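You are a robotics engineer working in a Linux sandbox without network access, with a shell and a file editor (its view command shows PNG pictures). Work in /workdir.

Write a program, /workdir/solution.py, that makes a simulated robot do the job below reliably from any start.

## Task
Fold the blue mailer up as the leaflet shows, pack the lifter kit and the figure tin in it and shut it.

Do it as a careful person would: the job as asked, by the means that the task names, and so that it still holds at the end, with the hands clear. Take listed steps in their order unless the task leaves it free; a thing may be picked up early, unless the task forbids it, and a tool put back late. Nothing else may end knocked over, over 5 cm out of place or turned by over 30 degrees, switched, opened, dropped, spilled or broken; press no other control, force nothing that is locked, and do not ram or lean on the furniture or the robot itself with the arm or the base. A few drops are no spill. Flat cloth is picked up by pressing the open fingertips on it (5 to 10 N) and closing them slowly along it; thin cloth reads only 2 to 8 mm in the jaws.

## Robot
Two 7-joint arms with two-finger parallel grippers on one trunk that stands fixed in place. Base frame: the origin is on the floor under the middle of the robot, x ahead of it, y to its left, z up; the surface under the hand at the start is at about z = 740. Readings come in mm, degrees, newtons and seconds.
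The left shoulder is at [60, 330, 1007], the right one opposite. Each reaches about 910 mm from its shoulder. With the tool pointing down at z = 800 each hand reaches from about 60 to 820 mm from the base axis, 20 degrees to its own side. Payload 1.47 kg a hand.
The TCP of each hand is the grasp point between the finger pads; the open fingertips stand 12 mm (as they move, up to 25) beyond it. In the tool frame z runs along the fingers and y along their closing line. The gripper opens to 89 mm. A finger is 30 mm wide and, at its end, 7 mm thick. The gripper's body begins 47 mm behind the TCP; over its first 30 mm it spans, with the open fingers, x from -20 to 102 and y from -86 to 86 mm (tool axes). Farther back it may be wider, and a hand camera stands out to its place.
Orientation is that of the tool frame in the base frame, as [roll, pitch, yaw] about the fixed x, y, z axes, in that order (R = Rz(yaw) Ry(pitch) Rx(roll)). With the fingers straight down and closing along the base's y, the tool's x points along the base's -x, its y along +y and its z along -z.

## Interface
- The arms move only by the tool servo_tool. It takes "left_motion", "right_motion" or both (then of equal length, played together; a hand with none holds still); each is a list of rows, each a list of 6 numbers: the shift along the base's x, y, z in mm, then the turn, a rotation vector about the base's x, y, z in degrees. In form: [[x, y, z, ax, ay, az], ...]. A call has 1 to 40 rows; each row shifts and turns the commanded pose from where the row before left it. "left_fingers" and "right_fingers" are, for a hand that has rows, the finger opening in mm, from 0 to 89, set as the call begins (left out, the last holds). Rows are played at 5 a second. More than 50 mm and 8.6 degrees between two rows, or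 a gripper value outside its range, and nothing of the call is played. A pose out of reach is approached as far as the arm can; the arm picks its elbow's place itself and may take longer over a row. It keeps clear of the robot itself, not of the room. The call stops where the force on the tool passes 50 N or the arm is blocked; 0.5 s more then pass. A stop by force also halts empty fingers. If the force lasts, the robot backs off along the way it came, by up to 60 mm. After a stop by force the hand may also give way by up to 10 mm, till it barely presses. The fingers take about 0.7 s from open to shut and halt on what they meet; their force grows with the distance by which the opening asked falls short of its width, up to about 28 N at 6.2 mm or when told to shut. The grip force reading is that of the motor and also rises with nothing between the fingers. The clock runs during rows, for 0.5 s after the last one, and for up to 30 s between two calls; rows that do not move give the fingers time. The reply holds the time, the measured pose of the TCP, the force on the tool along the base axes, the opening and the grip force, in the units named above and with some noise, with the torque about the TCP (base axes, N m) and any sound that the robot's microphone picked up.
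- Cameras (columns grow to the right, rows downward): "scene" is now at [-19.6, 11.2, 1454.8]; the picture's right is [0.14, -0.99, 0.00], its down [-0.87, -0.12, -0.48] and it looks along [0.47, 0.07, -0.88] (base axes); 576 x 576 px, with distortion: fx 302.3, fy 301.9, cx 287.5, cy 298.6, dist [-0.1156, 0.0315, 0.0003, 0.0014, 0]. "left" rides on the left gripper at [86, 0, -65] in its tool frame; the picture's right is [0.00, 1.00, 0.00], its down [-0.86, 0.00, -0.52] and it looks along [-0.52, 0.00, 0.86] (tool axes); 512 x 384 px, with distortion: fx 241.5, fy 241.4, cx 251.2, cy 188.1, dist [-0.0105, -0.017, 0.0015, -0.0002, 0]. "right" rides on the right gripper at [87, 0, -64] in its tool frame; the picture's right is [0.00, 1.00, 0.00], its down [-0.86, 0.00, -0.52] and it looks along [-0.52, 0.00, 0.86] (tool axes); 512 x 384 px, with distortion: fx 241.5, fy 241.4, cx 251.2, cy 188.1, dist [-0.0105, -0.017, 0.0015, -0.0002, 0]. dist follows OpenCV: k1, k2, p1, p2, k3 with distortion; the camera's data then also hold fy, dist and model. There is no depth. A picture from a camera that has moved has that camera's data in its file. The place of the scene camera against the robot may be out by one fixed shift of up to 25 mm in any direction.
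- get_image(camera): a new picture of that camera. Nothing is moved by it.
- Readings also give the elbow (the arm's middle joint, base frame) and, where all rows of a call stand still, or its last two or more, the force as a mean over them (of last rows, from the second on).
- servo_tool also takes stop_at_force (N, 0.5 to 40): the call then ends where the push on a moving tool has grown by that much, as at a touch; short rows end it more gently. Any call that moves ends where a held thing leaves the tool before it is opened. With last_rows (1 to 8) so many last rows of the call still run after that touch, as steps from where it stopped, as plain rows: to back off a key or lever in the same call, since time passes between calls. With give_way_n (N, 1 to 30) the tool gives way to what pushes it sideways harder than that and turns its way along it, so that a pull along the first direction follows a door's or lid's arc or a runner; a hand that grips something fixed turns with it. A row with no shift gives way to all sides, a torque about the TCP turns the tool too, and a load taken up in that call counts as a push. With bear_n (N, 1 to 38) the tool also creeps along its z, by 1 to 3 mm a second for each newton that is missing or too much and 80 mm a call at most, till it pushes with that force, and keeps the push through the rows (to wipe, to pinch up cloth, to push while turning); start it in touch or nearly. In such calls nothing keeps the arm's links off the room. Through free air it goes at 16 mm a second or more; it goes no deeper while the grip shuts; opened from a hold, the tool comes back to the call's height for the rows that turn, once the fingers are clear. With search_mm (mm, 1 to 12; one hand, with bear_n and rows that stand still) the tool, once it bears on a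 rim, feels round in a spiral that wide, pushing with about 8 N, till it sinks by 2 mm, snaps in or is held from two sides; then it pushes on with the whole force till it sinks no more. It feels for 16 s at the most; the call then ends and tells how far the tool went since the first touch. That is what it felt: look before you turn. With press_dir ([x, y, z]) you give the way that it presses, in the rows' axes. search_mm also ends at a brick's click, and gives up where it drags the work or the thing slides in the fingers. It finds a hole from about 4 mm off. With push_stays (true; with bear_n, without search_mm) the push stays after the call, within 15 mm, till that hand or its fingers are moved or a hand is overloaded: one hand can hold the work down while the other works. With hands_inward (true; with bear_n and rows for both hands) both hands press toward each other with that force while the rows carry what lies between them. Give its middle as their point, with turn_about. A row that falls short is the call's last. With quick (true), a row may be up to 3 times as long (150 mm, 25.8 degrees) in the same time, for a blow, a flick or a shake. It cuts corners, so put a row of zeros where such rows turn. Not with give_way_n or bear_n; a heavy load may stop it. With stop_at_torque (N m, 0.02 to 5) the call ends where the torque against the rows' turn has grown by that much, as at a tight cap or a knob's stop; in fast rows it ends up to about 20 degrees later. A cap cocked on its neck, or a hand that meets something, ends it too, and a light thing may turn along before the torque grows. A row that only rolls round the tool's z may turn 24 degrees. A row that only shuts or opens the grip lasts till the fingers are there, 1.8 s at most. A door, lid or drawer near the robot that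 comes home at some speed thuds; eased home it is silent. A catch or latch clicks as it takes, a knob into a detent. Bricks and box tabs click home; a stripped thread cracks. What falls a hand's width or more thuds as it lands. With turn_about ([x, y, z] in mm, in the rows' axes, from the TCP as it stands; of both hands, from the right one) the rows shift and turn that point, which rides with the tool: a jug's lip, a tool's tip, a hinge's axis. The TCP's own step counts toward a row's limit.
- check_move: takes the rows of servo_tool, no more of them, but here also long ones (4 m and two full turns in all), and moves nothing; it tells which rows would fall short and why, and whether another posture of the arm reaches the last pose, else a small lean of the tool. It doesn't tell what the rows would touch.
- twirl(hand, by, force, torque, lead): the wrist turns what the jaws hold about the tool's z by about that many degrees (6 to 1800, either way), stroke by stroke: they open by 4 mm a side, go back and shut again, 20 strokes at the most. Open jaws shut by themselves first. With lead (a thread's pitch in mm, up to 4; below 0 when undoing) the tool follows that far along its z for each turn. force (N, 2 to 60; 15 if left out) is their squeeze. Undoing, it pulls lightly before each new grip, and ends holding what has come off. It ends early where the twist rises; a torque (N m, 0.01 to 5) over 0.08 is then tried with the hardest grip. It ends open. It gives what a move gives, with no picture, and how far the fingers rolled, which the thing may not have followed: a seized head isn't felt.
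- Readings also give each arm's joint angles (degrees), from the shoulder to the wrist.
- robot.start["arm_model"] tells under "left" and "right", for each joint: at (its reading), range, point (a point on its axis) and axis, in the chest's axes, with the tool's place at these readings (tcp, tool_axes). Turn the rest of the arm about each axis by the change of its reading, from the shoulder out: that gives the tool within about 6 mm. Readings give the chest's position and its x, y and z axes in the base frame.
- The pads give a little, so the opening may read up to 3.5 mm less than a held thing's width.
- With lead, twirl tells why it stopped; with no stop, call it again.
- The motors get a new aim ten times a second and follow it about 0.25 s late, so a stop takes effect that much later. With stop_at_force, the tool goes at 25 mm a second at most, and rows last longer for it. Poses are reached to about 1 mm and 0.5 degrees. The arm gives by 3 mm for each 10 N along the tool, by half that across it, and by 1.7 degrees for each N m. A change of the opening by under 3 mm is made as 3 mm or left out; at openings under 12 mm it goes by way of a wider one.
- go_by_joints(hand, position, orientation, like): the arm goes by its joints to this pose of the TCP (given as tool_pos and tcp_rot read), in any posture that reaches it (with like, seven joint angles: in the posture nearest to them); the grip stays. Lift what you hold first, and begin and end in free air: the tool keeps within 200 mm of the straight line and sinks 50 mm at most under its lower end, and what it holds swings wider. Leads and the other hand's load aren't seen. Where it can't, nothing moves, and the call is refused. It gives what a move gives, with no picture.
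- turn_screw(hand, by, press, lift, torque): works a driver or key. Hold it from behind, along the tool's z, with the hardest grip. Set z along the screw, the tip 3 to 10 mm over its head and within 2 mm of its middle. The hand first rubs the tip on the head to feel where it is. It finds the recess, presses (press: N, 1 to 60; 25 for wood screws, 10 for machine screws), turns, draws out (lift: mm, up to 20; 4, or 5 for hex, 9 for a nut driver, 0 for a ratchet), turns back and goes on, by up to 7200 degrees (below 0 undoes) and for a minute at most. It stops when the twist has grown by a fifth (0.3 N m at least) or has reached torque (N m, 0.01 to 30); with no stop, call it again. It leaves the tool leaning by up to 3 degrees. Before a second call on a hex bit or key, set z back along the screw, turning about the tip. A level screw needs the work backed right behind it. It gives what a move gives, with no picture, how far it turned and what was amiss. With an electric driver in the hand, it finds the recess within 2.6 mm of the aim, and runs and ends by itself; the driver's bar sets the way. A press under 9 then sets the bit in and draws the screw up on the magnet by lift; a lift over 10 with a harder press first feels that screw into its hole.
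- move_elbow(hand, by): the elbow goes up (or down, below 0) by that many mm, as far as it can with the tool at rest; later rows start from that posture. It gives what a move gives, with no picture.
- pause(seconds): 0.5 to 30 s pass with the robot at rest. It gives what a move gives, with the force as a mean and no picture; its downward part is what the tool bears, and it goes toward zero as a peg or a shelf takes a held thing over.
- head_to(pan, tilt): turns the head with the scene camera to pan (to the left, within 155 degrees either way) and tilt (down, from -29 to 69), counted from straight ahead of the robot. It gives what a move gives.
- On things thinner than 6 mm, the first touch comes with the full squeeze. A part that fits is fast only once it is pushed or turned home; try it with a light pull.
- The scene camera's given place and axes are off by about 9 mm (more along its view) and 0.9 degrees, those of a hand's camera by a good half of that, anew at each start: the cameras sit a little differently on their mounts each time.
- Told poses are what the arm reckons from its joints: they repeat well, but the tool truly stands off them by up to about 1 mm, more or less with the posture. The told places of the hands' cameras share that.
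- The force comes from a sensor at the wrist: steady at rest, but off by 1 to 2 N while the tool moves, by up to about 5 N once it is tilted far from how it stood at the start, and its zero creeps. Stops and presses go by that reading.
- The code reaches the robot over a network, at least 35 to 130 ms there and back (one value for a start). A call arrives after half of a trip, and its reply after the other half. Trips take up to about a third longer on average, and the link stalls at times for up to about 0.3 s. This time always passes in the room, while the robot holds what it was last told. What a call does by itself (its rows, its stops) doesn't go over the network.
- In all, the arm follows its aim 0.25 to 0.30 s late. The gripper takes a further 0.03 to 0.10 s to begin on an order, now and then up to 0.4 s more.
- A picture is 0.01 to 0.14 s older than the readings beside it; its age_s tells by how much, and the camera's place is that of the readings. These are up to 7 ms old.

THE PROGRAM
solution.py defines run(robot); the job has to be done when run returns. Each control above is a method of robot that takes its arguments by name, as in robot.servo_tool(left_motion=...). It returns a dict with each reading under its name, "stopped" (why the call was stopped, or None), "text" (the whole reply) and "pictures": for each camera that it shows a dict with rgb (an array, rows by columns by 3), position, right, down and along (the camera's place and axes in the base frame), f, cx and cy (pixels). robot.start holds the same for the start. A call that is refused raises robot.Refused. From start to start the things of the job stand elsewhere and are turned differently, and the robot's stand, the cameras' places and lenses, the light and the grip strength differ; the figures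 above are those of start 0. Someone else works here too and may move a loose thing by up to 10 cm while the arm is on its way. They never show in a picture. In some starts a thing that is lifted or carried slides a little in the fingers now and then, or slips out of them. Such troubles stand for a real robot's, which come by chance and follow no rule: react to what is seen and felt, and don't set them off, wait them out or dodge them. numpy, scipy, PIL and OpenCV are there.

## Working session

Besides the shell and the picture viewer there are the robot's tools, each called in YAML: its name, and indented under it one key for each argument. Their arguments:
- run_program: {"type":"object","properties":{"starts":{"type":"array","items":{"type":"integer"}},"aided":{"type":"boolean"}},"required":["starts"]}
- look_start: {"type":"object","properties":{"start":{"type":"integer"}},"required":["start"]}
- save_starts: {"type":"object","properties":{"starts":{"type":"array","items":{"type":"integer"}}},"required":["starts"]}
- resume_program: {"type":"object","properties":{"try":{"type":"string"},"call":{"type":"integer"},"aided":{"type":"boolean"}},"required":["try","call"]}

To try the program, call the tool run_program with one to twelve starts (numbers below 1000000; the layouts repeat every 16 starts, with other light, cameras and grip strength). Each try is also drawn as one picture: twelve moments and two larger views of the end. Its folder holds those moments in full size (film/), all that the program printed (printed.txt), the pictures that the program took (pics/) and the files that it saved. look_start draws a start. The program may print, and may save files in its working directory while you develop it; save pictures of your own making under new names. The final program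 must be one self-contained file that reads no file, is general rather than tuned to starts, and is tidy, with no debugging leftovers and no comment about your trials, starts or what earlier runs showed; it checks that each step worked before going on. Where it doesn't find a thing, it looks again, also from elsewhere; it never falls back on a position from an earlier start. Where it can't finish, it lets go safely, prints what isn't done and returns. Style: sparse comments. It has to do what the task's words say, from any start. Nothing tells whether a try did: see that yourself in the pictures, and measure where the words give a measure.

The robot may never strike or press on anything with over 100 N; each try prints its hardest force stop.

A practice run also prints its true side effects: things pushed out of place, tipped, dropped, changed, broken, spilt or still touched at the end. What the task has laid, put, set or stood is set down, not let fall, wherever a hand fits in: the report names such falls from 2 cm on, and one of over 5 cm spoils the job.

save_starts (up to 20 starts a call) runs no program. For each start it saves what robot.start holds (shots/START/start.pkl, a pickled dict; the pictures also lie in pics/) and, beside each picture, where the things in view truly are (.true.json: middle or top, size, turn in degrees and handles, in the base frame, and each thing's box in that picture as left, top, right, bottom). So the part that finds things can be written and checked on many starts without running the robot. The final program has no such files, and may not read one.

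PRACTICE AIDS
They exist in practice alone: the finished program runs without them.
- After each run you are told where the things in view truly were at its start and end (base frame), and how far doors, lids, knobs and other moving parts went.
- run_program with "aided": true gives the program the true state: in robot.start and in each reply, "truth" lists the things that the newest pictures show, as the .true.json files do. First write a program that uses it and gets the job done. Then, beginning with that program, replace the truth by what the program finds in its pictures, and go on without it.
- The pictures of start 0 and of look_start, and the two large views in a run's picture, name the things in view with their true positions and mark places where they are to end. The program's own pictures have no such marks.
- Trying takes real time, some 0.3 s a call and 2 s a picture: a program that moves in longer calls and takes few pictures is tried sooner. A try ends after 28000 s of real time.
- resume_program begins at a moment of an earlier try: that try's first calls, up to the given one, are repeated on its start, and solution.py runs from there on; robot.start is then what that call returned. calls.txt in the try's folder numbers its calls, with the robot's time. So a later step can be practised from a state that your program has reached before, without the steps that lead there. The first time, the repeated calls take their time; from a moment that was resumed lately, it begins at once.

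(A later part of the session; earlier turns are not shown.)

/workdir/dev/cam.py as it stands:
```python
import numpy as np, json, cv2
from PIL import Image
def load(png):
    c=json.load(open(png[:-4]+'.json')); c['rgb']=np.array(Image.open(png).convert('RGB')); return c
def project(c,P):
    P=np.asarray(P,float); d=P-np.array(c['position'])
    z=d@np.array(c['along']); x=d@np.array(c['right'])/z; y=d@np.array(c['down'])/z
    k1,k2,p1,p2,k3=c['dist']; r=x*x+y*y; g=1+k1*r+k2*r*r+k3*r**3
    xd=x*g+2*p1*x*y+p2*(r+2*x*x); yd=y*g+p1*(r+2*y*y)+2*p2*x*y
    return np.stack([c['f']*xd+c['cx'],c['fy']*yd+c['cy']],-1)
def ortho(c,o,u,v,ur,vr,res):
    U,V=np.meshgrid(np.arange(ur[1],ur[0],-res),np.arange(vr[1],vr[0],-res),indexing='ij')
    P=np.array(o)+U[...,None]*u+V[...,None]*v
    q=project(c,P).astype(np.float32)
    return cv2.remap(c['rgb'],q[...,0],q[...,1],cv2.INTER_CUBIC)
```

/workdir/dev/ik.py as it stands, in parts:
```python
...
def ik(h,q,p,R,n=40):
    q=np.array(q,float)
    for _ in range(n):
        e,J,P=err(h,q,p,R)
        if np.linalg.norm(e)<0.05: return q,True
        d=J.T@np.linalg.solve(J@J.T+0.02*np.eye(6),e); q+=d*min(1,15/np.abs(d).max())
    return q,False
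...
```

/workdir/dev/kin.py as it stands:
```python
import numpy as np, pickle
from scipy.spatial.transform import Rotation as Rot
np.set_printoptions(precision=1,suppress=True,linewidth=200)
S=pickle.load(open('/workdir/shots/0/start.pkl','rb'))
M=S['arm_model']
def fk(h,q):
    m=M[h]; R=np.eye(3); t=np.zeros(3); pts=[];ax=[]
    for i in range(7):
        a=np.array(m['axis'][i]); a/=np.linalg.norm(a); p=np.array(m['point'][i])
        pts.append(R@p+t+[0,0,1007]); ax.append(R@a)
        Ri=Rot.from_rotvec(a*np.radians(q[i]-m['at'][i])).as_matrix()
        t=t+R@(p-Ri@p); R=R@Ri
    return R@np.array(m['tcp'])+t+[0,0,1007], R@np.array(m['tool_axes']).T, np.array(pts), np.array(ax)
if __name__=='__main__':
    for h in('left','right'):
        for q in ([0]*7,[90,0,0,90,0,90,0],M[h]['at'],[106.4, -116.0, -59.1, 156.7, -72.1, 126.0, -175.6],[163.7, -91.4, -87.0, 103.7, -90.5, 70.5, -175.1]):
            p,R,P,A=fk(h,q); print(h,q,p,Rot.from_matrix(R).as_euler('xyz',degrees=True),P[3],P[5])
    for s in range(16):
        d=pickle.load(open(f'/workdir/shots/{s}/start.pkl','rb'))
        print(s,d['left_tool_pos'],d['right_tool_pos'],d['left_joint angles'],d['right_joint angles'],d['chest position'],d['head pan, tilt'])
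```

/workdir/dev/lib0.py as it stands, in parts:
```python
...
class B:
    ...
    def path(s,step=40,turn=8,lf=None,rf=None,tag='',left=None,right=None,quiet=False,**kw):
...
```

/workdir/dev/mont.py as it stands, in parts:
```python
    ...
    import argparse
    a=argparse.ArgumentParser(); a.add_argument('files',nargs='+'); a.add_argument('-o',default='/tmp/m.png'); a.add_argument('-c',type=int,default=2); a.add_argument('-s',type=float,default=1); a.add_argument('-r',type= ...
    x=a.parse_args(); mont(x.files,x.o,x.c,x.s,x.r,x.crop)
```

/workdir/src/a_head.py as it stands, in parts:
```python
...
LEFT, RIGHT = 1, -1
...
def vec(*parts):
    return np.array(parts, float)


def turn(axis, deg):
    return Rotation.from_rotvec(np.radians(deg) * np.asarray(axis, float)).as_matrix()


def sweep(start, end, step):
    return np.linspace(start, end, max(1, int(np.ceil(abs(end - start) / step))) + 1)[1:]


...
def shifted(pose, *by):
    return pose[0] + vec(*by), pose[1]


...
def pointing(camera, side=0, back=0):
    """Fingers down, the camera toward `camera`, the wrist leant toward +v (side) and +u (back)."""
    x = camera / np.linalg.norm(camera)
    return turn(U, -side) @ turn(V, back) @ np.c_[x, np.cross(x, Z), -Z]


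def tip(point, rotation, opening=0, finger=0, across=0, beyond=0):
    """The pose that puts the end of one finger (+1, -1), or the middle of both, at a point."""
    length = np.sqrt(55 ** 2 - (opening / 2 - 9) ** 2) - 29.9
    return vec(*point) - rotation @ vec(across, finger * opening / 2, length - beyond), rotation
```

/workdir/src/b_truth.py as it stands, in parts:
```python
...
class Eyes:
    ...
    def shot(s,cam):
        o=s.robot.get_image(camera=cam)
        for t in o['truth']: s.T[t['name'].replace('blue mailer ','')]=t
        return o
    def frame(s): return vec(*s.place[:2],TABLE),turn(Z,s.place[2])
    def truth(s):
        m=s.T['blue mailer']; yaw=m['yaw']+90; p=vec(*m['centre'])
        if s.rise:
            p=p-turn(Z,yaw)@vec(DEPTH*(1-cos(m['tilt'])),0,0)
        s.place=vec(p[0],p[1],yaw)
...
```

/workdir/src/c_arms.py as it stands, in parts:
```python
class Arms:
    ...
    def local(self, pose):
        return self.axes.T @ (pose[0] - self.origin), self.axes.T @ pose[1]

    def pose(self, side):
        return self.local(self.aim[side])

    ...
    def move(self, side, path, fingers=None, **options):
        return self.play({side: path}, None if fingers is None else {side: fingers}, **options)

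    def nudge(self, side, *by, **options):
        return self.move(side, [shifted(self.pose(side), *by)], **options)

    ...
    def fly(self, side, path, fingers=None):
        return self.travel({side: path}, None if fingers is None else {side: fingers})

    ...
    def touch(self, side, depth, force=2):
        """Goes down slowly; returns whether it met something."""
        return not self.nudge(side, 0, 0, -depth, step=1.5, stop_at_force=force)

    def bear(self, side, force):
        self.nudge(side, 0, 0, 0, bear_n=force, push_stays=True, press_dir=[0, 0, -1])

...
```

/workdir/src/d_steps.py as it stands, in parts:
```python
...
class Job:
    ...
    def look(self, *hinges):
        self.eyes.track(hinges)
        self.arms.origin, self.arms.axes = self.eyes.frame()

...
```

```bash
cd /workdir; grep -E 'LOOK|!!|Not done|Error|heard|rest:28' runs/050_start11/printed.txt | cut -c1-200; grep -E 'roll_side|hold_tuck' runs/050_start11/printed.txt | head -14| cut -c1-220;  grep -E 'pry|pin:' runs/050_start11/printed.txt | head -16| cut -c1-150
```

```text
23 LOOK survey [442. 231.   3.] err [0. 0. 0.] |  | true  
27 LOOK fold_front_wall [442. 231.   3.] err [0. 0. 0.] |  | true  
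43 LOOK fold_front_wall [446.7 232.    2. ] err [-0.3 -0.   0. ] |  | true bwal=6 tilt=6
54 LOOK fold_front_wall [448. 232.   2.] err [0. 0. 0.] | bwal=35 | true bwal=35 
58 LOOK slide_to [369. 230.  -8.] err [0. 0. 0.] | bwal=31 | true bwal=31 
65 rest:282<let_go:302  r[ -19.7 -200.   349.8] e[ 0.3  0.  -0.2] F[-0.4 -0.9  0.2] w88.8 j[ 14 -36  24 144  75  50 -86] 
66 rest:283<let_go:302 time_s: 122.0
67 rest:284<let_go:302  r[ -20.  -199.3  259.7] e[ 0.   0.7 -0.3] F[-0.5 -0.6  0. ] w88.8 j[-80  40 130 159  24   2 -61] 
70 LOOK fold_front_wall [370. 228.  -8.] err [0. 0. 0.] | fwal=89 bwal=31 | true lfear=-5 rfear=-5 
83 LOOK fold_back_wall [369. 228.  -8.] err [0. 0. 0.] | fwal=89 bwal=31 | true lbear=-5 lfear=-5 rbear=-5 rfear=-5 
89 LOOK fold_ears [369. 228.  -8.] err [0. 0. 0.] | bwal=80 | true bwal=80 lbear=-5 lfear=-5 rbear=-5 rfear=-5 
106 LOOK fold_ears [369. 228.  -8.] err [0. 0. 0.] | bwal=77 rbear=84 rfear=86 | true bwal=77 lbear=-5 lfear=-5 rbear=84 rfear=86 
112 LOOK fold_ears [369. 228.  -8.] err [0. 0. 0.] | fwal=90 bwal=77 | true lbear=-5 lfear=-5 rbear=84 
118 LOOK fold_ears [369. 227.  -8.] err [0. 0. 0.] | bwal=76 | true bwal=76 lbear=-5 lfear=-5 rbear=84 
135 LOOK fold_ears [369. 227.  -8.] err [0. 0. 0.] | bwal=77 lbear=84 lfear=87 | true bwal=77 lbear=84 lfear=87 rbear=84 
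141 LOOK fold_ears [369. 227.  -8.] err [0. 0. 0.] | fwal=89 bwal=77 | true lbear=84 rbear=84 
148 LOOK hold_tuck [365. 227.  -8.] err [0. 0. 0.] |  | true fwal=84 lbear=84 rbear=84 
150 roll_side:487<work:615  l[-23.9 266.2  36.3] e[ 0.1 -1.1  7.1] F[-0.2 -0.6  0.3] w0.0 j[-115  118   96  117  -66  110 -176] r[ 55.3 -51.6 230. ] e[-0.1  0.4  0.1] F[-0.5 -0.9 -0.6] w2.6 j[ -6  20 
164 roll_side:502<work:615  l[-24.4  84.5  89.9] e[-0.4 -0.5  5.5] F[-3.5 -2.4 15.9] w0.0 j[-101   78  105  156  -72   86 -132]  heard: click
170 LOOK roll_side [368. 227.  -8.] err [0. 0. 0.] | lowal=90 liwal=89 | true liwal=89 lowal=90 rbear=84 
174 rest:282<let_go:302  r[ -20.2 -199.3  350.5] e[-0.2  0.7  0.5] F[-1.1 -1.1  0.1] w88.8 j[  1 -42  32 144  80  58 -88] 
175 rest:283<let_go:302 time_s: 324.5
176 rest:284<let_go:302  r[ -20.1 -200.2  259.6] e[-0.1 -0.2 -0.4] F[-1.  -1.  -0.2] w88.4 j[-81  41 131 160  24   2 -61] 
179 LOOK work [368. 227.  -8.] err [0. 0. 0.] | bwal=89 | true rbear=84 
186 LOOK hold_tuck [367. 227.  -8.] err [0. 0. 0.] |  | true rbear=84 
202 roll_side:502<work:619  r[-24.5 -83.8  90.1] e[-0.5  1.2  5.7] F[-1.5 -4.  10.3] w0.0 j[ 20  33  46 107 -30  53 -92]  heard: click
205 rest:282<roll_side:503  r[ -20.8 -200.4  350.5] e[-0.8 -0.4  0.5] F[-1.  -0.9 -0.1] w88.8 j[  4 -41  31 144  79  56 -87] 
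206 rest:283<roll_side:503 time_s: 381.9
207 rest:284<roll_side:503  r[ -19.1 -199.4  261.7] e[0.9 0.6 1.7] F[-0.8 -1.  -0.2] w88.8 j[-81  41 131 160  24   2 -61] 
211 LOOK roll_side [367. 227.  -8.] err [0. 0. 0.] | rowal=0 riwal=0 | true  
221 LOOK fold_wing [368. 228.  -8.] err [0. 0. 0.] | rlwin=88 | true rlwin=88 
227 LOOK work [368. 228.  -8.] err [0. 0. 0.] |  | true  
234 LOOK hold_tuck [368. 227.  -8.] err [0. 0. 0.] |  | true  
244 LOOK fold_wing [368. 228.  -8.] err [0. 0. 0.] | llwin=90 | true llwin=90 
254 rest:282<let_go:302  r[ -20.3 -200.4  349.4] e[-0.3 -0.4 -0.6] F[-0.7 -0.8 -0.3] w88.8 j[  8 -39  28 144  77  53 -88] 
255 rest:283<let_go:302 time_s: 476.3
256 rest:284<let_go:302  r[ -20.7 -200.2  259.6] e[-0.7 -0.2 -0.4] F[-0.5 -0.8 -0.3] w88.8 j[-81  40 132 159  26   2 -62] 
262 LOOK lay_lid_back [368. 228.  -8.] err [0. 0. 0.] | lid=-48 tfla=72 | true lid=-48 tfla=72 
276 LOOK pack [368. 228.  -8.] err [0. 0. 0.] |  | true lid=-48 tfla=72 
285 LOOK pack [368. 228.  -8.] err [0. 0. 0.] | lid=-48 tfla=72 | true lid=-48 tfla=72 
299 LOOK pack [368. 228.  -8.] err [0. 0. 0.] |  | true lid=-48 tfla=72 
308 LOOK pack [368. 228.  -8.] err [0. 0. 0.] | lid=-48 tfla=72 | true lid=-48 tfla=72 
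316 LOOK shut [368. 227.  -8.] err [0. 0. 0.] | lid=-49 tfla=72 | true lid=-49 tfla=72 
324 LOOK shut [368. 227.  -8.] err [0. 0. 0.] | lid=33 tfla=72 | true lid=33 tfla=72 
343 LOOK shut [368. 231.  -8.] err [0. 0. 0.] | lid=91 | true lid=91 
142 pinch:294<hold_tuck:462  r[110.7 -62.5 257.1] e[ 0.2 -0.   0.2] F[-0.4 -0.9  0.2] w70.0 j[ -6  30  58  97   2  48 -35] 
143 pinch:295<hold_tuck:462  r[100.1 -35.4 209.8] e[ 0.4 -0.4 -0.7] F[-0.4 -1.   0.3] w70.0 j[  1  36  54  97  -1  42 -33] 
144 pinch:296<hold_tuck:462  r[ 99.6 -35.4 209.8] e[-0.2 -0.4 -0.7] F[-0.5 -0.9  0.1] w2.6 j[  1  36  54  97  -1  42 -33] 
145 hold_tuck:463<work:614  r[ 51.4 -35.3 215.6] e[-0.1 -0.3 -0.4] F[-0.4 -0.6 -0.2] w2.6 j[  4  23  53 111  -6  29 -27] 
148 LOOK hold_tuck [365. 227.  -8.] err [0. 0. 0.] |  | true fwal=84 lbear=84 rbear=84 
149 roll_side:486<work:615  l[-24.1 266.9  86.2] e[-0.1 -0.3 -1. ] F[-0.3 -0.7  0. ] w0.0 j[-114  106   97  117  -55  105 -175] 
150 roll_side:487<work:615  l[-23.9 266.2  36.3] e[ 0.1 -1.1  7.1] F[-0.2 -0.6  0.3] w0.0 j[-115  118   96  117  -66  110 -176] r[ 55.3 -51.6 230. ] e[-0.1  0.4  0.1] F[-0.5 -0.9 -0.6] w2.6 j[ -6  20  62 117   2  24 -34]
151 roll_side:488<work:615  l[-23.3 218.6  25.4] e[0.7 1.4 0.2] F[-0.1  2.5  0.6] w0.0 j[-119  108   86  126  -62   96 -175] 
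152 roll_side:489<work:615  r[ 58.9 -36.6 223.1] e[ 3.4 -2.1  9.1] F[ -0.2 -10.1  13.5] w3.3 j[  3  22  53 110  -5  29 -28] 
153 roll_side:490<work:615  l[-24.1 140.  127.2] e[-0.1  0.5  0.6] F[-0.6  1.   2.5] w0.0 j[-117  102   96  138  -49   91 -162] 
154 roll_side:491<work:615  l[-23.7 139.2 112. ] e[0.3 0.4 0.3] F[0.  0.4 2.7] w50.5 j[-118  102   94  138  -51   90 -163] 
155 roll_side:492<work:615  l[-23.6  71.6  91. ] e[0.4 0.4 0.6] F[ 0.6 -0.3  1.9] w50.5 j[ -98   78  105  156  -71   86 -130] 
156 roll_side:494<work:615  l[-23.6  85.   34.1] e[0.4 0.  1.4] F[ 0.2 -3.   4.6] w50.8 j[-100   79   93  157  -83   80 -131] 
157 roll_side:496<work:615  l[-23.6  83.1  34. ] e[0.4 0.1 1.3] F[-0.1 -4.6  6.1] w28.7 j[-100   79   93  157  -83   80 -131] 
28 pin:288<fold_front_wall:351  l[98.7 -5.4 27.2] e[ 0.3 -0.5  0.2] F[ 0.3 -0.2  0.6] w0.0 j[-46  47  47 110   7  53 -11] 
29 pin:289<fold_front_wall:351  l[98.4 -5.4 27. ] e[-0.3  0.  15.8] F[-0.2 -0.2  1.1] w0.0 j[-46  47  47 111   7  52 -11] touch
30 pin:291<fold_front_wall:351  l[98.2 -5.1 26.1] e[-0.2  0.2 -0.9] F[-2.   0.5  5.4] w0.0 j[-46  47  47 111   7  52 -12] 
34 pry_front_edge:330<fold_front_wall:357  r[-124.4  -29.4   28.5] e[0.  0.6 0.3] F[-0.1 -0.4  0.2] w0.0 j[-86 -46 141  96  38  54 -53] 
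35 pry_front_edge:331<fold_front_wall:357  r[-124.   -29.5   24.4] e[ 0.4 -0.1  2.4] F[ 0.1 -0.1  0.1] w0.0 j[-86 -46 142  96  38  54 -53] touch
36 pry_front_edge:334<fold_front_wall:357  r[-117.9  -30.    24.5] e[-1.9 -0.4  0.1] F[-3.4 -0.4  0.6] w0.0 j[-87 -47 142  95  38  54 -54] 
37 pry_front_edge:338<fold_front_wall:357  r[-116.3  -28.9   24.5] e[-2.3  0.7  0.1] F[-4.7 -1.1  1.4] w0.0 j[-87 -47 142  94  38  55 -54] 
38 pry_front_edge:340<fold_front_wall:357  r[-82.  -27.8 120.8] e[-5.1  1.7  1.1] F[-9.6 -2.8  4.8] w0.0 j[-89 -43 136  85  34  68 -53] 
39 pry_front_edge:342<fold_front_wall:357  r[-101.9  -30.1  119.7] e[-0.1 -0.6 -0. ] F[-0.  -0.3  0.1] w0.0 j[-86 -40 137  90  32  65 -51] 
72 pin:288<fold_back_wall:422  r[  -0.1 -153.3   26.7] e[-0.1  0.4 -1. ] F[-0.8 -0.5 -0.2] w0.0 j[  -4   38   49  146   -7  -21 -134] 
73 pin:289<fold_back_wall:422  r[  -0.2 -153.4   24.6] e[-0.2 -0.1 13.9] F[-0.6 -0.8  1.1] w0.0 j[  -4   39   48  146   -7  -21 -134] touch
74 pin:291<fold_back_wall:422  r[  -0.3 -153.1   23.7] e[-0.   0.3 -0.9] F[-2.1 -4.8 12.6] w0.0 j[  -4   39   48  146   -7  -22 -135] 
```

```bash
cd /workdir; cat > /tmp/t.py <<'E'
import sys; sys.path.insert(0,'/workdir/dev')
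from ik import *
np.set_printoptions(precision=0,suppress=True,linewidth=200)
def swivel(h,q):
    P=fk(h,q)[2]; S,E,W=P[0],P[3],P[5]; a=(W-S)/np.linalg.norm(W-S); up=Z-a*(a@Z); up/=np.linalg.norm(up); e=E-S; out=np.cross(up,a)*(1 if h=='left' else -1)
    return np.degrees(np.arctan2(e@out,e@up))
if __name__=='__main__':
  for run in ('050_start5','050_start11'):
    L=pickle.load(open(f'runs/{run}/log.pkl','rb'))
    for a,b in list(zip(L,L[1:]))[:60]:
        for h in('left','right'):
            if h+'_motion' in b['kw'] and b['n']-a['n']!=3:
                q=np.array(a['o'][h+'_joint angles']); q1=np.array(b['o'][h+'_joint angles'])
                if np.abs(q-q1).max()<25: continue
                p,R,_,_=fk(h,q); x=q.copy()
                for r in b['kw'][h+'_motion']:
                    for k in range(2):
                        p=p+np.array(r[:3])/2; R=Rot.from_rotvec(np.radians(r[3:])/2).as_matrix()@R
                        x,ok=ik(h,x,p,R)
                print(b['n'],h[0],q,q1,x,'sw %.0f -> real %.0f sim %.0f'%(swivel(h,q),swivel(h,q1),swivel(h,x)))
E
python3 /tmp/t.py; cp /tmp/t.py dev/sw.py
```

```text
5 l [  44.  -39.  -47.  124.  -12.   83. -111.] [ -92.   31.  110.  132.  -24.   58. -129.] [  75.  -19.  -60.  133.   -9.   54. -141.] sw 40 -> real 33 sim 19
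7 l [ -92.   31.  110.  132.  -24.   58. -129.] [-114.    8.  127.  132.   -1.   36.  -12.] [-114.    8.  127.  132.    0.   36.  -13.] sw 33 -> real 7 sim 7
9 l [-114.    8.  127.  132.   -1.   36.  -12.] [-80.  21.  84. 122.  13.  55. -95.] [-81.  24.  85. 122.   9.  54. -92.] sw 7 -> real 22 sim 25
11 l [-80.  21.  84. 122.  13.  55. -95.] [-131.   42.  131.  124.  -16.   84. -108.] [-132.   42.  131.  124.  -15.   84. -108.] sw 22 -> real 45 sim 45
12 r [-128.   45.  129.  124.  -18.   86. -105.] [ -92.  -21.  137.  104.   25.   56. -126.] [ -91.  -21.  137.  104.   25.   56. -126.] sw 49 -> real -15 sim -15
14 r [ -92.  -21.  137.  104.   25.   56. -126.] [-74. -36. 112. 103.  39.  49.  -1.] [-74. -37. 111. 103.  40.  50.  -1.] sw -15 -> real -35 sim -36
16 r [-74. -36. 112. 103.  39.  49.  -1.] [-100.  -25.  136.  103.   56.   50.  -84.] [-101.  -25.  136.  103.   56.   51.  -83.] sw -35 -> real -18 sim -18
18 r [-100.  -25.  136.  103.   56.   50.  -84.] [-127.   45.  129.  124.  -19.   85. -104.] [-126.   46.  129.  124.  -19.   86. -104.] sw -18 -> real 50 sim 51
19 l [-131.   42.  131.  124.  -16.   84. -108.] [ -67.   55.   70.   76.    1.  101. -108.] [ -67.   55.   70.   76.    1.  101. -108.] sw 45 -> real 53 sim 53
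19 r [-127.   45.  129.  124.  -19.   85. -104.] [-73.  32. 118. 147.  36.  -0. -71.] [-72.  32. 118. 147.  39.  -1. -73.] sw 50 -> real 30 sim 30
24 l [ -68.   55.   70.   77.    1.  101. -108.] [-27.  55.  43.  75.   1.  84. -16.] [-28.  55.  43.  76.   0.  84. -16.] sw 53 -> real 34 sim 34
24 r [-72.  32. 118. 147.  36.  -1. -71.] [-98. -44. 149.  81.  24.  62. -24.] [-99. -43. 150.  82.  23.  61. -23.] sw 30 -> real -21 sim -20
50 r [-88. -54. 139.  86.  17.  47. -17.] [-111.  -53.  141.   59.   22.   72.  -34.] [-112.  -52.  142.   59.   22.   72.  -34.] sw -32 -> real -31 sim -30
5 l [  50.  -43.  -50.  124.  -17.   85. -107.] [-109.   43.  124.  145.  -29.   62. -125.] [  69.  -41.  -54.  145.  -26.   61. -127.] sw 47 -> real 41 sim 38
7 l [-109.   43.  124.  145.  -29.   62. -125.] [-136.   21.  148.  145.   -8.   37.   -8.] [-137.   21.  148.  145.   -8.   37.   -8.] sw 41 -> real 13 sim 13
9 l [-136.   21.  148.  145.   -8.   37.   -8.] [-107.   34.  107.  135.   -1.   54.  -87.] [-107.   34.  107.  135.   -2.   54.  -86.] sw 13 -> real 35 sim 36
11 l [-107.   34.  107.  135.   -1.   54.  -87.] [-126.   46.  129.  124.  -20.   86. -103.] [-126.   46.  128.  124.  -20.   86. -104.] sw 35 -> real 51 sim 52
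12 r [-128.   46.  130.  124.  -19.   85. -105.] [ -91.  -20.  144.  104.   21.   54. -117.] [ -90.  -20.  143.  104.   21.   54. -118.] sw 50 -> real -12 sim -12
14 r [ -91.  -20.  144.  104.   21.   54. -117.] [-71. -32. 116. 104.  30.  47.  10.] [-71. -32. 116. 103.  32.  47.   9.] sw -12 -> real -30 sim -30
16 r [-71. -32. 116. 104.  30.  47.  10.] [-101.  -24.  144.  103.   52.   45.  -76.] [-101.  -24.  144.  103.   52.   45.  -76.] sw -30 -> real -14 sim -14
18 r [-101.  -24.  144.  103.   52.   45.  -76.] [-128.   44.  130.  124.  -18.   85. -105.] [-128.   45.  129.  124.  -18.   85. -105.] sw -14 -> real 49 sim 49
19 l [-126.   46.  129.  124.  -20.   86. -103.] [-121.   55.   98.  123.   -0.   80.  -98.] [-121.   55.   98.  123.    0.   81.  -98.] sw 51 -> real 60 sim 59
19 r [-128.   44.  130.  124.  -18.   85. -105.] [-68.  26. 105. 133.  44.  31. -95.] [-67.  26. 104. 133.  45.  31. -96.] sw 49 -> real 27 sim 27
24 l [-121.   55.   98.  123.   -0.   80.  -98.] [-56.  37.  54. 113.  10.  62. -12.] [-55.  37.  53. 113.  11.  62. -12.] sw 60 -> real 29 sim 29
24 r [-66.  26. 104. 133.  45.  30. -96.] [-81. -37. 137.  97.  30.  57. -48.] [-82. -37. 138.  98.  28.  57. -47.] sw 28 -> real -25 sim -24
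44 r [-86. -40. 137.  90.  32.  65. -51.] [-73. -50. 132. 102.  28.  36. -42.] [-74. -49. 133. 103.  27.  35. -41.] sw -27 -> real -35 sim -34
45 r [-73. -50. 132. 102.  28.  36. -42.] [-102.  -52.  134.   64.   29.   68.  -53.] [-102.  -52.  135.   64.   29.   69.  -53.] sw -35 -> real -35 sim -35
49 l [-46.  48.  47. 110.   7.  52. -12.] [-122.   26.   89.  122.   22.   85. -121.] [-120.   29.   89.  119.   20.   85. -118.] sw 33 -> real 29 sim 32
59 r [-80. -45. 136.  95.  36.  56. -39.] [-133.  -86.  160.   20.   62.  113.  -39.] [-142.  -91.  222.   17.    5.  108.  -31.] sw -29 -> real 160 sim -138
61 r [-133.  -86.  160.   20.   62.  113.  -39.] [-69. -51. 124.  97.  44.  57. -41.] [-136. -107.  135.  -52.   40.  110.   -3.] sw 160 -> real -40 sim 137
63 r [-69. -51. 124.  96.  44.  57. -41.] [  16.  -31.   29.  152.   91.   40. -103.] [  15.  -31.   30.  152.   91.   40. -103.] sw -40 -> real -17 sim -17
67 r [ 14. -36.  24. 144.  75.  50. -86.] [-80.  40. 130. 159.  24.   2. -61.] [  16.  -29.   28.  151.   89.   41. -103.] sw -20 -> real 33 sim -15
71 l [-119.   27.   88.  119.   22.   86. -120.] [ -29.   40.   66.   81.  -36.   82. -152.] [ -29.   40.   66.   81.  -37.   82. -151.] sw 30 -> real 40 sim 40
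71 r [-80.  40. 130. 159.  24.   2. -61.] [ -32.   27.   75.  152.  -14.  -10. -122.] [ -32.   27.   76.  152.  -11.   -9. -125.] sw 33 -> real 26 sim 26
72 r [ -32.   27.   75.  152.  -14.  -10. -122.] [  -4.   38.   49.  146.   -7.  -21. -134.] [  -4.   38.   47.  146.  -10.  -21. -131.] sw 26 -> real 29 sim 28
75 l [ -29.   40.   66.   81.  -36.   82. -152.] [ -78.   29.   99.  144.  -31.   57. -143.] [ -79.   28.   99.  145.  -30.   56. -143.] sw 40 -> real 30 sim 29
78 l [ -56.   29.   75.  136.  -30.   56. -145.] [ -78.   19.  103.  121.  -21.   65. -153.] [ -77.   19.  102.  120.  -21.   65. -154.] sw 28 -> real 22 sim 22
79 l [ -78.   19.  103.  121.  -21.   65. -153.] [-122.   39.   94.  120.   10.   91. -117.] [-122.   37.   93.  120.   10.   92. -118.] sw 22 -> real 42 sim 41
79 r [  -4.   39.   48.  146.   -8.  -22. -135.] [-78.  42. 125. 160.  13.  -0. -55.] [-80.  41. 129. 160.  18.   1. -57.] sw 29 -> real 36 sim 34
84 l [-121.   39.   93.  120.   10.   92. -117.] [-127.   34.   99.  156.    7.   54. -122.] [-127.   33.   99.  155.    7.   55. -123.] sw 42 -> real 33 sim 33
90 r [-81.  41. 130. 159.  22.   2. -60.] [ -23.   49.   53.  140.  -23.  -14. -137.] [ -23.   49.   54.  140.  -17.  -14. -142.] sw 34 -> real 38 sim 39
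94 r [   7.   47.   44.  131.   -6.  -21. -133.] [ -21.   37.   58.  149.  -20.  -19. -129.] [ -22.   38.   58.  150.  -18.  -20. -131.] sw 32 -> real 32 sim 33
95 r [ -21.   37.   58.  149.  -20.  -19. -129.] [ -79.   39.  114.  163.  -26.    3. -117.] [ -78.   39.  113.  163.  -29.    4. -114.] sw 32 -> real 36 sim 37
96 r [ -79.   39.  114.  163.  -26.    3. -117.] [  -2.   40.   52.  160.   -4.  -40. -135.] [  -1.   40.   51.  159.   -3.  -40. -135.] sw 36 -> real 33 sim 33
100 r [  10.   45.   46.  135.    1.  -25. -136.] [ -18.   35.   61.  155.   -9.  -25. -134.] [ -18.   35.   60.  155.  -11.  -25. -133.] sw 32 -> real 31 sim 31
```

```bash
cd /workdir; which gcc cc clang tcc; python3 -c "import numba" ; cat > exp.sh <<'E'
#!/bin/sh
# usage: exp.sh eyes expfile  -> solution.py whose Job.work is the experiment
cd /workdir; cat src/a_head.py src/$1.py src/c_arms.py src/d_steps.py src/z_dev.py $2 > solution.py; python3 -c "import ast;ast.parse(open('solution.py').read())"
E
chmod +x exp.sh; cat > dev/x1.py <<'E'

def work(self):
    arms=self.arms
    self.look()
    for (dx,dy,dyaw,N,cam) in ((20,50,20,8,-V),(0,-40,-20,4,-V),(10,30,15,12,-U)):
        R=pointing(cam)
        p=tip((30,0,0),R,89)
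        arms.fly(LEFT,[shifted(p,0,0,90),shifted(p,0,0,10)],89)
        arms.touch(LEFT,14)
        arms.bear(LEFT,N)
        held=arms.pose(LEFT); start=self.eyes.place.copy(); path=[]
        for k in sweep(0,1,0.1):
            place=start+k*vec(dx,dy,dyaw); axes=turn(Z,place[2])
            path.append(arms.local((vec(*place[:2],arms.origin[2])+axes@held[0],axes@held[1])))
        arms.move(LEFT,path,step=6,bear_n=N,press_dir=[0,0,-1])
        arms.nudge(LEFT,0,0,60)
        print('want',place); self.look()
Job.work=work
E
./exp.sh b_truth dev/x1.py
```

```text
which: no gcc in (/usr/local/sbin:/usr/local/bin:/usr/sbin:/usr/bin:/sbin:/bin)
which: no cc in (/usr/local/sbin:/usr/local/bin:/usr/sbin:/usr/bin:/sbin:/bin)
which: no clang in (/usr/local/sbin:/usr/local/bin:/usr/sbin:/usr/bin:/sbin:/bin)
which: no tcc in (/usr/local/sbin:/usr/local/bin:/usr/sbin:/usr/bin:/sbin:/bin)
Traceback (most recent call last):
  File "<string>", line 1, in <module>
    import numba
ModuleNotFoundError: No module named 'numba'
```

resume_program:
  try: "050_start2"
  call: 20
  aided: true

```text
start 2: the program ran to its end; ended at 69 s after 27 calls; force stops 0; side effects: none; picture: runs/051_start2/film.png
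truly, at the start (base frame, mm): blue mailer middle [335.0, 181.0, 741.0], turned -106.0 degrees; lifter kit middle [397.0, -107.0, 759.0], turned -2.0 degrees; blue mailer inside top [339.0, 179.0, 743.0], turned -106.0 degrees; figure tin middle [389.0, -207.0, 758.0], turned -9.0 degrees; blue mailer back wall middle [415.0, 157.0, 741.0], turned to -0.0 degrees (shut 90.0, open 0.0); blue mailer left back ear middle [443.0, 261.0, 741.0], turned to 0.0 degrees (shut 90.0, open 0.0); blue mailer lid middle [493.0, 135.0, 741.0], turned to -0.0 degrees (shut 90.0, open 0.0); blue mailer left outer wall middle [368.0, 296.0, 741.0], turned to -0.0 degrees (shut 90.0, open 0.0); blue mailer left lid wing middle [521.0, 231.0, 741.0], turned to 0.0 degrees (shut 90.0, open 0.0); blue mailer left wall top middle [378.0, 329.0, 741.0], turned to -0.0 degrees (shut 90.0, open 0.0); blue mailer right back ear middle [383.0, 55.0, 741.0], turned to 0.0 degrees (shut 90.0, open 0.0); blue mailer front wall middle [256.0, 204.0, 741.0], turned to -0.0 degrees (shut 90.0, open 0.0); blue mailer left inner wall middle [388.0, 362.0, 741.0], turned to -0.0 degrees (shut 90.0, open 0.0); blue mailer left front ear middle [287.0, 306.0, 741.0], turned to -0.0 degrees (shut 90.0, open 0.0); blue mailer right lid wing middle [465.0, 39.0, 741.0], turned to 0.0 degrees (shut 90.0, open 0.0); blue mailer tuck flap middle [568.0, 113.0, 741.0], turned to -0.0 degrees (shut 90.0, open 0.0)
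truly, at the end (base frame, mm): blue mailer middle [361.0, 214.0, 742.0], turned -98.0 degrees; lifter kit middle [397.0, -107.0, 759.0], turned -2.0 degrees; blue mailer inside top [365.0, 214.0, 743.0], turned -98.0 degrees; figure tin middle [389.0, -207.0, 758.0], turned -9.0 degrees; blue mailer back wall middle [443.0, 203.0, 742.0], turned to 0.0 degrees (shut 90.0, open 0.0); blue mailer left back ear middle [456.0, 310.0, 742.0], turned to 0.0 degrees (shut 90.0, open 0.0); blue mailer left outer wall middle [377.0, 333.0, 742.0], turned to 0.1 degrees (shut 90.0, open 0.0); blue mailer front wall middle [279.0, 225.0, 742.0], turned to 0.0 degrees (shut 90.0, open 0.0); blue mailer right back ear middle [427.0, 97.0, 742.0], turned to 0.0 degrees (shut 90.0, open 0.0); blue mailer lid middle [524.0, 192.0, 742.0], turned to -0.0 degrees (shut 90.0, open 0.0); blue mailer right outer wall middle [345.0, 95.0, 742.0], turned to 0.0 degrees (shut 90.0, open 0.0); blue mailer left wall top middle [381.0, 368.0, 742.0], turned to 0.0 degrees (shut 90.0, open 0.0); blue mailer left front ear middle [294.0, 332.0, 742.0], turned to 0.0 degrees (shut 90.0, open 0.0); blue mailer left lid wing middle [537.0, 291.0, 742.0], turned to 0.0 degrees (shut 90.0, open 0.0); blue mailer right front ear middle [266.0, 118.0, 742.0], turned to 0.0 degrees (shut 90.0, open 0.0); blue mailer right wall top middle [340.0, 61.0, 742.0], turned to 0.0 degrees (shut 90.0, open 0.0)
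truly, parts that move: blue mailer back wall turns from 90 (shut) to 0 (open) degrees: -0 at the start, -0 to -0 on the way, 0 at the end; blue mailer left back ear turns from 90 (shut) to 0 (open) degrees: 0 at the start, 0 to 0 on the way, 0 at the end; blue mailer lid turns from 90 (shut) to 0 (open) degrees: -0 at the start, -0 to -0 on the way, -0 at the end; blue mailer left outer wall turns from 90 (shut) to 0 (open) degrees: -0 at the start, -0 to 0.1 on the way, 0.1 at the end; blue mailer left lid wing turns from 90 (shut) to 0 (open) degrees: 0 at the start, 0 to 0 on the way, 0 at the end; blue mailer left wall top turns from 90 (shut) to 0 (open) degrees: -0 at the start, -0 to -0 on the way, 0 at the end; blue mailer right back ear turns from 90 (shut) to 0 (open) degrees: 0 at the start, 0 to 0 on the way, 0 at the end; blue mailer front wall turns from 90 (shut) to 0 (open) degrees: -0 at the start, -0 to -0 on the way, 0 at the end
 e[ 0.1  0.2 -0.2] F[-0.8 -1.1  3.4] w88.8 j[-56  15  70 154 -35  25 -54] 
15 work:705  l[ 34.  -47.1  15.1] e[-0.6  0.5  0. ] F[-0.8  1.7  4.3] w88.8 j[-47  20  67 150 -42  29 -62] 
16 work:706  l[ 34.  -47.1  74.8] e[ 0.   0.  -0.3] F[0.1 0.4 0. ] w88.8 j[-77  20 102 150 -33  39 -68] 
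want [352. 179. -30.]
19 LOOK work [350. 193. -13.] err [0. 0. 0.] |  | true  
20 work:698  l[29.9  0.2 22.2] e[-0.1  0.2  0.1] F[0.1 0.2 0. ] w88.8 j[ -64   37   80  149  -61   43 -126] 
21 work:699  l[30.3  0.3 15.4] e[0.4 0.1 7.2] F[0.  0.  0.4] w88.8 j[ -62   37   78  148  -62   42 -125] touch
22 work:700  l[30.2  0.2 14.9] e[-0.1 -0.1 -0.5] F[-3.6  2.2 11.4] w89.2 j[ -61   37   78  148  -63   42 -124] 
23 work:705  l[32.9 36.5 14.1] e[ 0.8 -3.  -0.8] F[-2.5 -3.1 14.9] w90.0 j[ -68   35   77  150  -61   38 -118] 
24 work:706  l[31.9 40.2 69.6] e[-1.   3.7 -4.5] F[0.4 0.2 0. ] w88.8 j[ -83   36   97  150  -51   48 -123] 
want [360. 223.   2.]
27 LOOK work [361. 214.  -8.] err [0. 0. 0.] |  | true  
............................................................................................................................................................................................................................................................................................................................................................................................................................................................................................................................................................................................................................................................................................................................................................................................................................................................................................................................................................................................................................................................................................................................................................................................................................................................................................................................................................................................................................................................................................................................................................
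```

```bash
cd /workdir; cut -c1-170 runs/051*/printed.txt | head -40
```

```text
3 LOOK work [335. 181. -16.] err [0. 0. 0.] |  | true  
4 work:698  l[30.2 -0.4 21.8] e[ 0.2 -0.4 -0.3] F[ 0.2 -0.  -0.2] w88.8 j[-55  17  76 153 -38  28 -51] 
5 work:699  l[30.3  0.  15. ] e[0.1 0.4 7.2] F[-0.1  0.4  1. ] w88.8 j[-51  18  71 153 -40  27 -50] touch
6 work:700  l[30.6  0.  14.7] e[ 0.3 -0.  -0.3] F[-2.   1.3  7.9] w89.2 j[-50  18  71 153 -40  27 -50] 
7 work:705  l[35.9 61.7 14.7] e[ 1.7 -2.4  0. ] F[-1.2 -4.  10.4] w89.2 j[-58  15  69 154 -34  25 -45] 
8 work:706  l[33.2 63.6 72.1] e[-2.7  1.9 -2.6] F[ 0.2  0.1 -0.5] w88.8 j[-96  21 108 153 -33  38 -45] 
want [355. 231.   4.]
11 LOOK work [352. 219. -10.] err [0. 0. 0.] |  | true  
12 work:698  l[28.2  1.5 20. ] e[-1.8  1.5 -2.1] F[ 0.  -0.1  0. ] w88.8 j[-60  14  74 154 -33  26 -56] 
13 work:699  l[28.8  1.5 15.3] e[0.6 0.  9.3] F[0.2 0.1 0.3] w88.8 j[-56  15  70 154 -35  25 -54] touch
14 work:700  l[28.8  1.7 15.1] e[ 0.1  0.2 -0.2] F[-0.8 -1.1  3.4] w88.8 j[-56  15  70 154 -35  25 -54] 
15 work:705  l[ 34.  -47.1  15.1] e[-0.6  0.5  0. ] F[-0.8  1.7  4.3] w88.8 j[-47  20  67 150 -42  29 -62] 
16 work:706  l[ 34.  -47.1  74.8] e[ 0.   0.  -0.3] F[0.1 0.4 0. ] w88.8 j[-77  20 102 150 -33  39 -68] 
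want [352. 179. -30.]
19 LOOK work [350. 193. -13.] err [0. 0. 0.] |  | true  
20 work:698  l[29.9  0.2 22.2] e[-0.1  0.2  0.1] F[0.1 0.2 0. ] w88.8 j[ -64   37   80  149  -61   43 -126] 
21 work:699  l[30.3  0.3 15.4] e[0.4 0.1 7.2] F[0.  0.  0.4] w88.8 j[ -62   37   78  148  -62   42 -125] touch
22 work:700  l[30.2  0.2 14.9] e[-0.1 -0.1 -0.5] F[-3.6  2.2 11.4] w89.2 j[ -61   37   78  148  -63   42 -124] 
23 work:705  l[32.9 36.5 14.1] e[ 0.8 -3.  -0.8] F[-2.5 -3.1 14.9] w90.0 j[ -68   35   77  150  -61   38 -118] 
24 work:706  l[31.9 40.2 69.6] e[-1.   3.7 -4.5] F[0.4 0.2 0. ] w88.8 j[ -83   36   97  150  -51   48 -123] 
want [360. 223.   2.]
27 LOOK work [361. 214.  -8.] err [0. 0. 0.] |  | true  
..........................................................................................................................................................................
```

```bash
cd /workdir; python3 - <<'E'
import json,glob,numpy as np
for s in range(16):
    T={}
    for f in glob.glob(f'shots/{s}/pics/*.true.json'):
        d=json.load(open(f)); d=d if isinstance(d,list) else d.get('things',d.get('truth'))
        for t in d: T[t['name']]=t
    print(s,[(k,t['centre'],t.get('size'),t.get('yaw'),t.get('tilt')) for k,t in T.items() if not k.startswith('blue mailer') and k not in('lifter kit','figure tin','swap goods board')])
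E
python3 - <<'E'
import sys; sys.path.insert(0,'/workdir/dev')
from cam import *
import pickle
ims=[]
for s in range(16):
    c=load(f'/workdir/shots/{s}/pics/000_scene.png')
    im=ortho(c,(0,0,740),np.array([1,0,0]),np.array([0,1,0]),(120,950),(-500,620),3.5).copy()
    for x in range(200,950,100): cv2.line(im,(0,int((950-x)/3.5)),(8,int((950-x)/3.5)),(255,0,0),1); cv2.putText(im,str(x),(9,int((950-x)/3.5)+3),0,0.3,(255,0,0))
    cv2.putText(im,str(s),(280,20),0,0.6,(255,255,0),2); ims.append(im)
cv2.imwrite('/tmp/m.png',np.vstack([np.hstack(ims[k:k+4]) for k in range(0,16,4)])[...,::-1])
E
```

```text
0 [('mailer leaflet', [749.0, 142.0, 873.0], [420.0, 193.0, 265.0], -105.0, 0)]
1 []
2 []
3 []
4 []
5 []
6 [('yellow paint bottle', [631.0, -544.0, 781.0], [24.0, 24.0, 62.0], -90.0, 0), ('needle oil bottle', [575.0, -544.0, 771.0], [17.0, 17.0, 42.0], -90.0, 0)]
7 []
8 []
9 []
10 []
11 []
12 []
13 []
14 []
15 [('mailer leaflet', [747.0, 169.0, 873.0], [420.0, 193.0, 265.0], -86.0, 0)]
```

View /tmp/m.png

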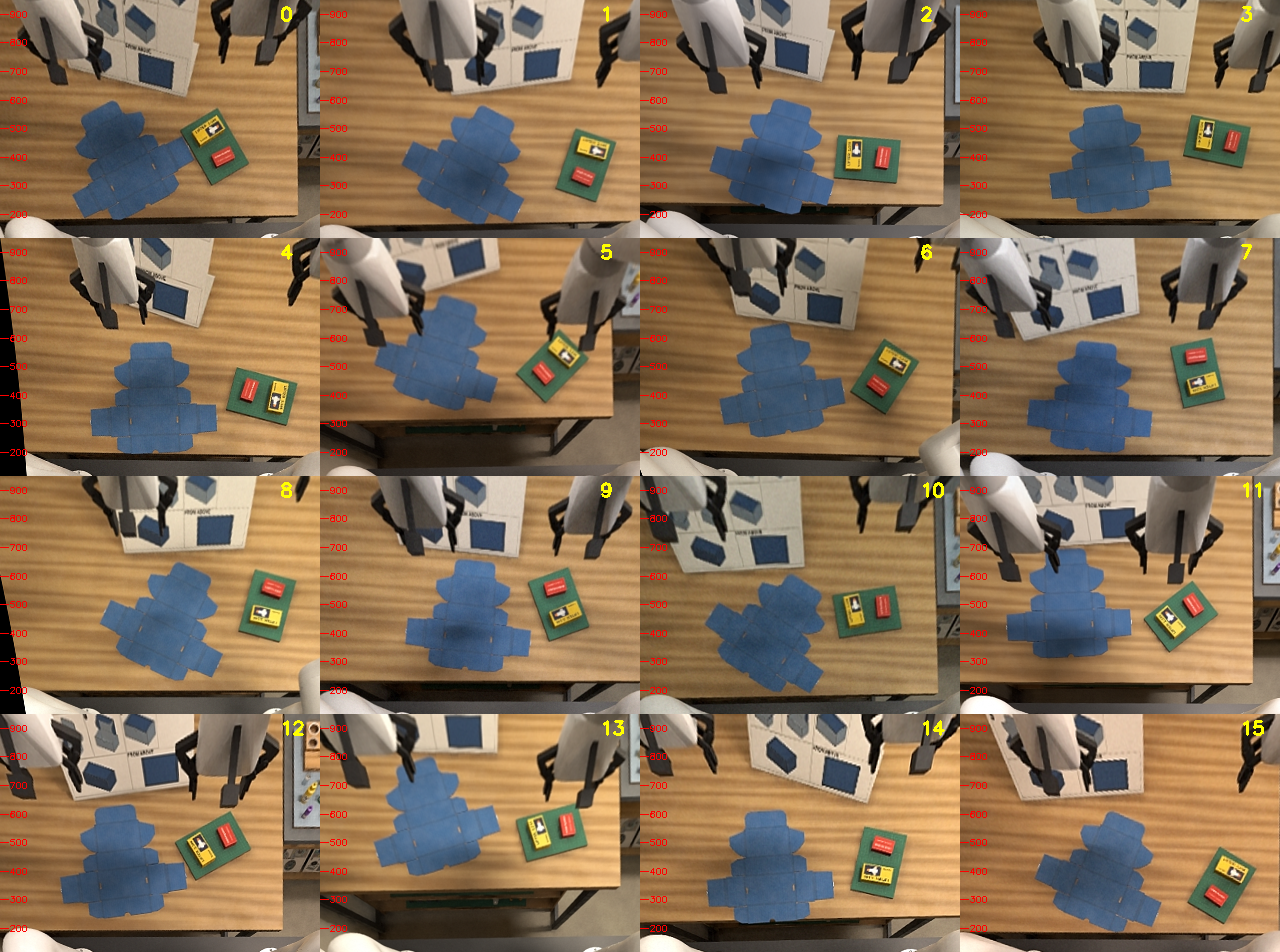

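```bash
cd /workdir; cat > dev/x2.py <<'E'

def work(self):
    arms=self.arms
    self.eyes.shot('scene'); self.eyes.truth(); arms.origin,arms.axes=self.eyes.frame()
    for over,dz,step in ((3,0,2),(3,-1,2),(3,0.7,2),(3,1.4,2),(6,0,2),(6,1,2),(0,0,2),(10,0,2),(3,0,0.7)):
        print('---',over,dz,step)
        R=turn(V,over)@pointing(V)
        start=tip((-114.7-11,-30,4),R)
        arms.fly(RIGHT,[shifted(start,0,0,8),start])
        arms.touch(RIGHT,6.5,1.5)
        arms.nudge(RIGHT,0,0,dz)
        arms.nudge(RIGHT,8,0,0,step=step)
        arms.nudge(RIGHT,3,0,0,step=1)
        arms.nudge(RIGHT,-11,0,0,step=4)
        self.eyes.shot('scene'); self.eyes.truth(); arms.origin,arms.axes=self.eyes.frame(); print(self.eyes.place)
Job.work=work
E
./exp.sh b_truth dev/x2.py
```

```text
(no output)
```

resume_program:
  try: "050_start5"
  call: 33
  aided: true

```text
start 5: the program ran to its end; ended at 125 s after 64 calls; force stops 0; side effects: swap box back is still touched; picture: runs/052_start5/film.png
truly, at the start (base frame, mm): blue mailer middle [508.0, 207.0, 741.0], turned -109.0 degrees; lifter kit middle [552.0, -245.0, 759.0], turned -133.0 degrees; blue mailer inside top [512.0, 206.0, 743.0], turned -109.0 degrees; figure tin middle [482.0, -173.0, 758.0], turned -140.0 degrees; swap goods board middle [517.0, -209.0, 745.0], turned -136.0 degrees; blue mailer front wall middle [430.0, 234.0, 741.0], turned to 0.0 degrees (shut 90.0, open 0.0); blue mailer right front ear middle [396.0, 132.0, 741.0], turned to -0.0 degrees (shut 90.0, open 0.0); blue mailer right outer wall middle [469.0, 94.0, 741.0], turned to -0.0 degrees (shut 90.0, open 0.0); blue mailer left front ear middle [466.0, 336.0, 741.0], turned to -0.0 degrees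 (shut 90.0, open 0.0); blue mailer right wall top middle [458.0, 61.0, 741.0], turned to -0.0 degrees (shut 90.0, open 0.0); blue mailer back wall middle [587.0, 180.0, 741.0], turned to -0.0 degrees (shut 90.0, open 0.0); blue mailer right inner wall middle [446.0, 29.0, 741.0], turned to -0.0 degrees (shut 90.0, open 0.0); blue mailer left outer wall middle [547.0, 321.0, 741.0], turned to -0.0 degrees (shut 90.0, open 0.0); blue mailer right back ear middle [550.0, 79.0, 741.0], turned to 0.0 degrees (shut 90.0, open 0.0); blue mailer left wall top middle [558.0, 354.0, 741.0], turned to -0.0 degrees (shut 90.0, open 0.0); blue mailer left back ear middle [620.0, 283.0, 741.0], turned to 0.0 degrees (shut 90.0, open 0.0)
truly, at the end (base frame, mm): blue mailer middle [512.0, 206.0, 742.0], turned -109.0 degrees; lifter kit middle [552.0, -245.0, 759.0], turned -133.0 degrees; blue mailer inside top [515.0, 205.0, 743.0], turned -109.0 degrees; figure tin middle [482.0, -173.0, 758.0], turned -140.0 degrees; blue mailer back wall middle [590.0, 179.0, 741.0], turned to -0.0 degrees (shut 90.0, open 0.0); blue mailer front wall middle [434.0, 233.0, 742.0], turned to -0.0 degrees (shut 90.0, open 0.0); blue mailer lid middle [667.0, 152.0, 741.0], turned to 0.0 degrees (shut 90.0, open 0.0); blue mailer right front ear middle [399.0, 132.0, 742.0], turned to 0.0 degrees (shut 90.0, open 0.0); blue mailer right back ear middle [553.0, 78.0, 742.0], turned to 0.0 degrees (shut 90.0, open 0.0); blue mailer left back ear middle [624.0, 281.0, 742.0], turned to 0.0 degrees (shut 90.0, open 0.0); blue mailer right lid wing middle [634.0, 57.0, 742.0], turned to 0.0 degrees (shut 90.0, open 0.0); blue mailer left lid wing middle [700.0, 246.0, 742.0], turned to 0.0 degrees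 (shut 90.0, open 0.0); blue mailer tuck flap middle [740.0, 126.0, 742.0], turned to -0.0 degrees (shut 90.0, open 0.0); blue mailer left front ear middle [470.0, 335.0, 742.0], turned to 0.0 degrees (shut 90.0, open 0.0); blue mailer right outer wall middle [472.0, 93.0, 742.0], turned to 0.0 degrees (shut 90.0, open 0.0); blue mailer left outer wall middle [551.0, 319.0, 742.0], turned to 0.0 degrees (shut 90.0, open 0.0)
truly, parts that move: blue mailer front wall turns from 90 (shut) to 0 (open) degrees: 0 at the start, 0 to 0 on the way, -0 at the end; blue mailer right front ear turns from 90 (shut) to 0 (open) degrees: -0 at the start, -0 to -0 on the way, 0 at the end; blue mailer right outer wall turns from 90 (shut) to 0 (open) degrees: -0 at the start, -0 to -0 on the way, 0 at the end; blue mailer left front ear turns from 90 (shut) to 0 (open) degrees: -0 at the start, -0 to -0 on the way, 0 at the end; blue mailer right wall top turns from 90 (shut) to 0 (open) degrees: -0 at the start, -0 to -0 on the way, -0 at the end; blue mailer back wall turns from 90 (shut) to 0 (open) degrees: -0 at the start, -0 to -0 on the way, -0 at the end; blue mailer right inner wall turns from 90 (shut) to 0 (open) degrees: -0 at the start, -0 to -0 on the way, -0 at the end; blue mailer left outer wall turns from 90 (shut) to 0 (open) degrees: -0 at the start, -0 to -0 on the way, 0 at the end
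1.2  1.1] w0.0 j[-103  -54  149   77   39   63  -36] 
55 work:703  r[-115.9  -30.2   24.7] e[-5.7 -0.4  0. ] F[-5.9 -0.6  1.2] w0.0 j[-104  -54  149   77   39   63  -36] 
56 work:704  r[-121.3  -30.5   24.9] e[-0.1 -0.8  0.2] F[ 0.4 -0.1  0.2] w0.0 j[-102  -53  149   78   39   62  -36] 
[512. 206. -19.]
--- 3 0 0.7
58 work:699  r[-125.   -30.9   28.1] e[-0.5 -0.9 -0.2] F[ 0.3 -0.1  0. ] w0.0 j[-97 -53 145  81  36  58 -32] 
59 work:700  r[-124.8  -31.    24.7] e[ 0.2 -0.2  3.1] F[ 0.3 -0.1  0.6] w0.0 j[-97 -53 145  81  37  58 -32] touch
60 work:701  r[-124.8  -31.1   24.7] e[ 0.  -0.1  0. ] F[ 0.2 -0.3  0.3] w0.0 j[-97 -53 145  81  37  58 -32] 
61 work:702  r[-117.4  -29.8   27.1] e[-0.6  1.2  2.4] F[-1.6  0.2  3.9] w0.0 j[-98 -53 145  80  37  58 -33] 
62 work:703  r[-114.3  -29.4   27.5] e[-0.5  1.6  2.8] F[-2.1  0.   4.2] w0.0 j[-98 -53 145  80  37  58 -33] 
63 work:704  r[-125.   -30.5   24.7] e[-0.2  0.5  0. ] F[ 0.3 -0.1  0.7] w0.0 j[-96 -53 145  81  37  58 -32] 
[512. 206. -19.]
.........................................................................................................................................................................................................................................................................................................................................................................................................................................................................................................................................................................................................................................................................................................................................................................................................................................................................................................................................................................................................................................................................................................................................................................................................................................................................................................................................................................................................................................................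...................................................................................................
```

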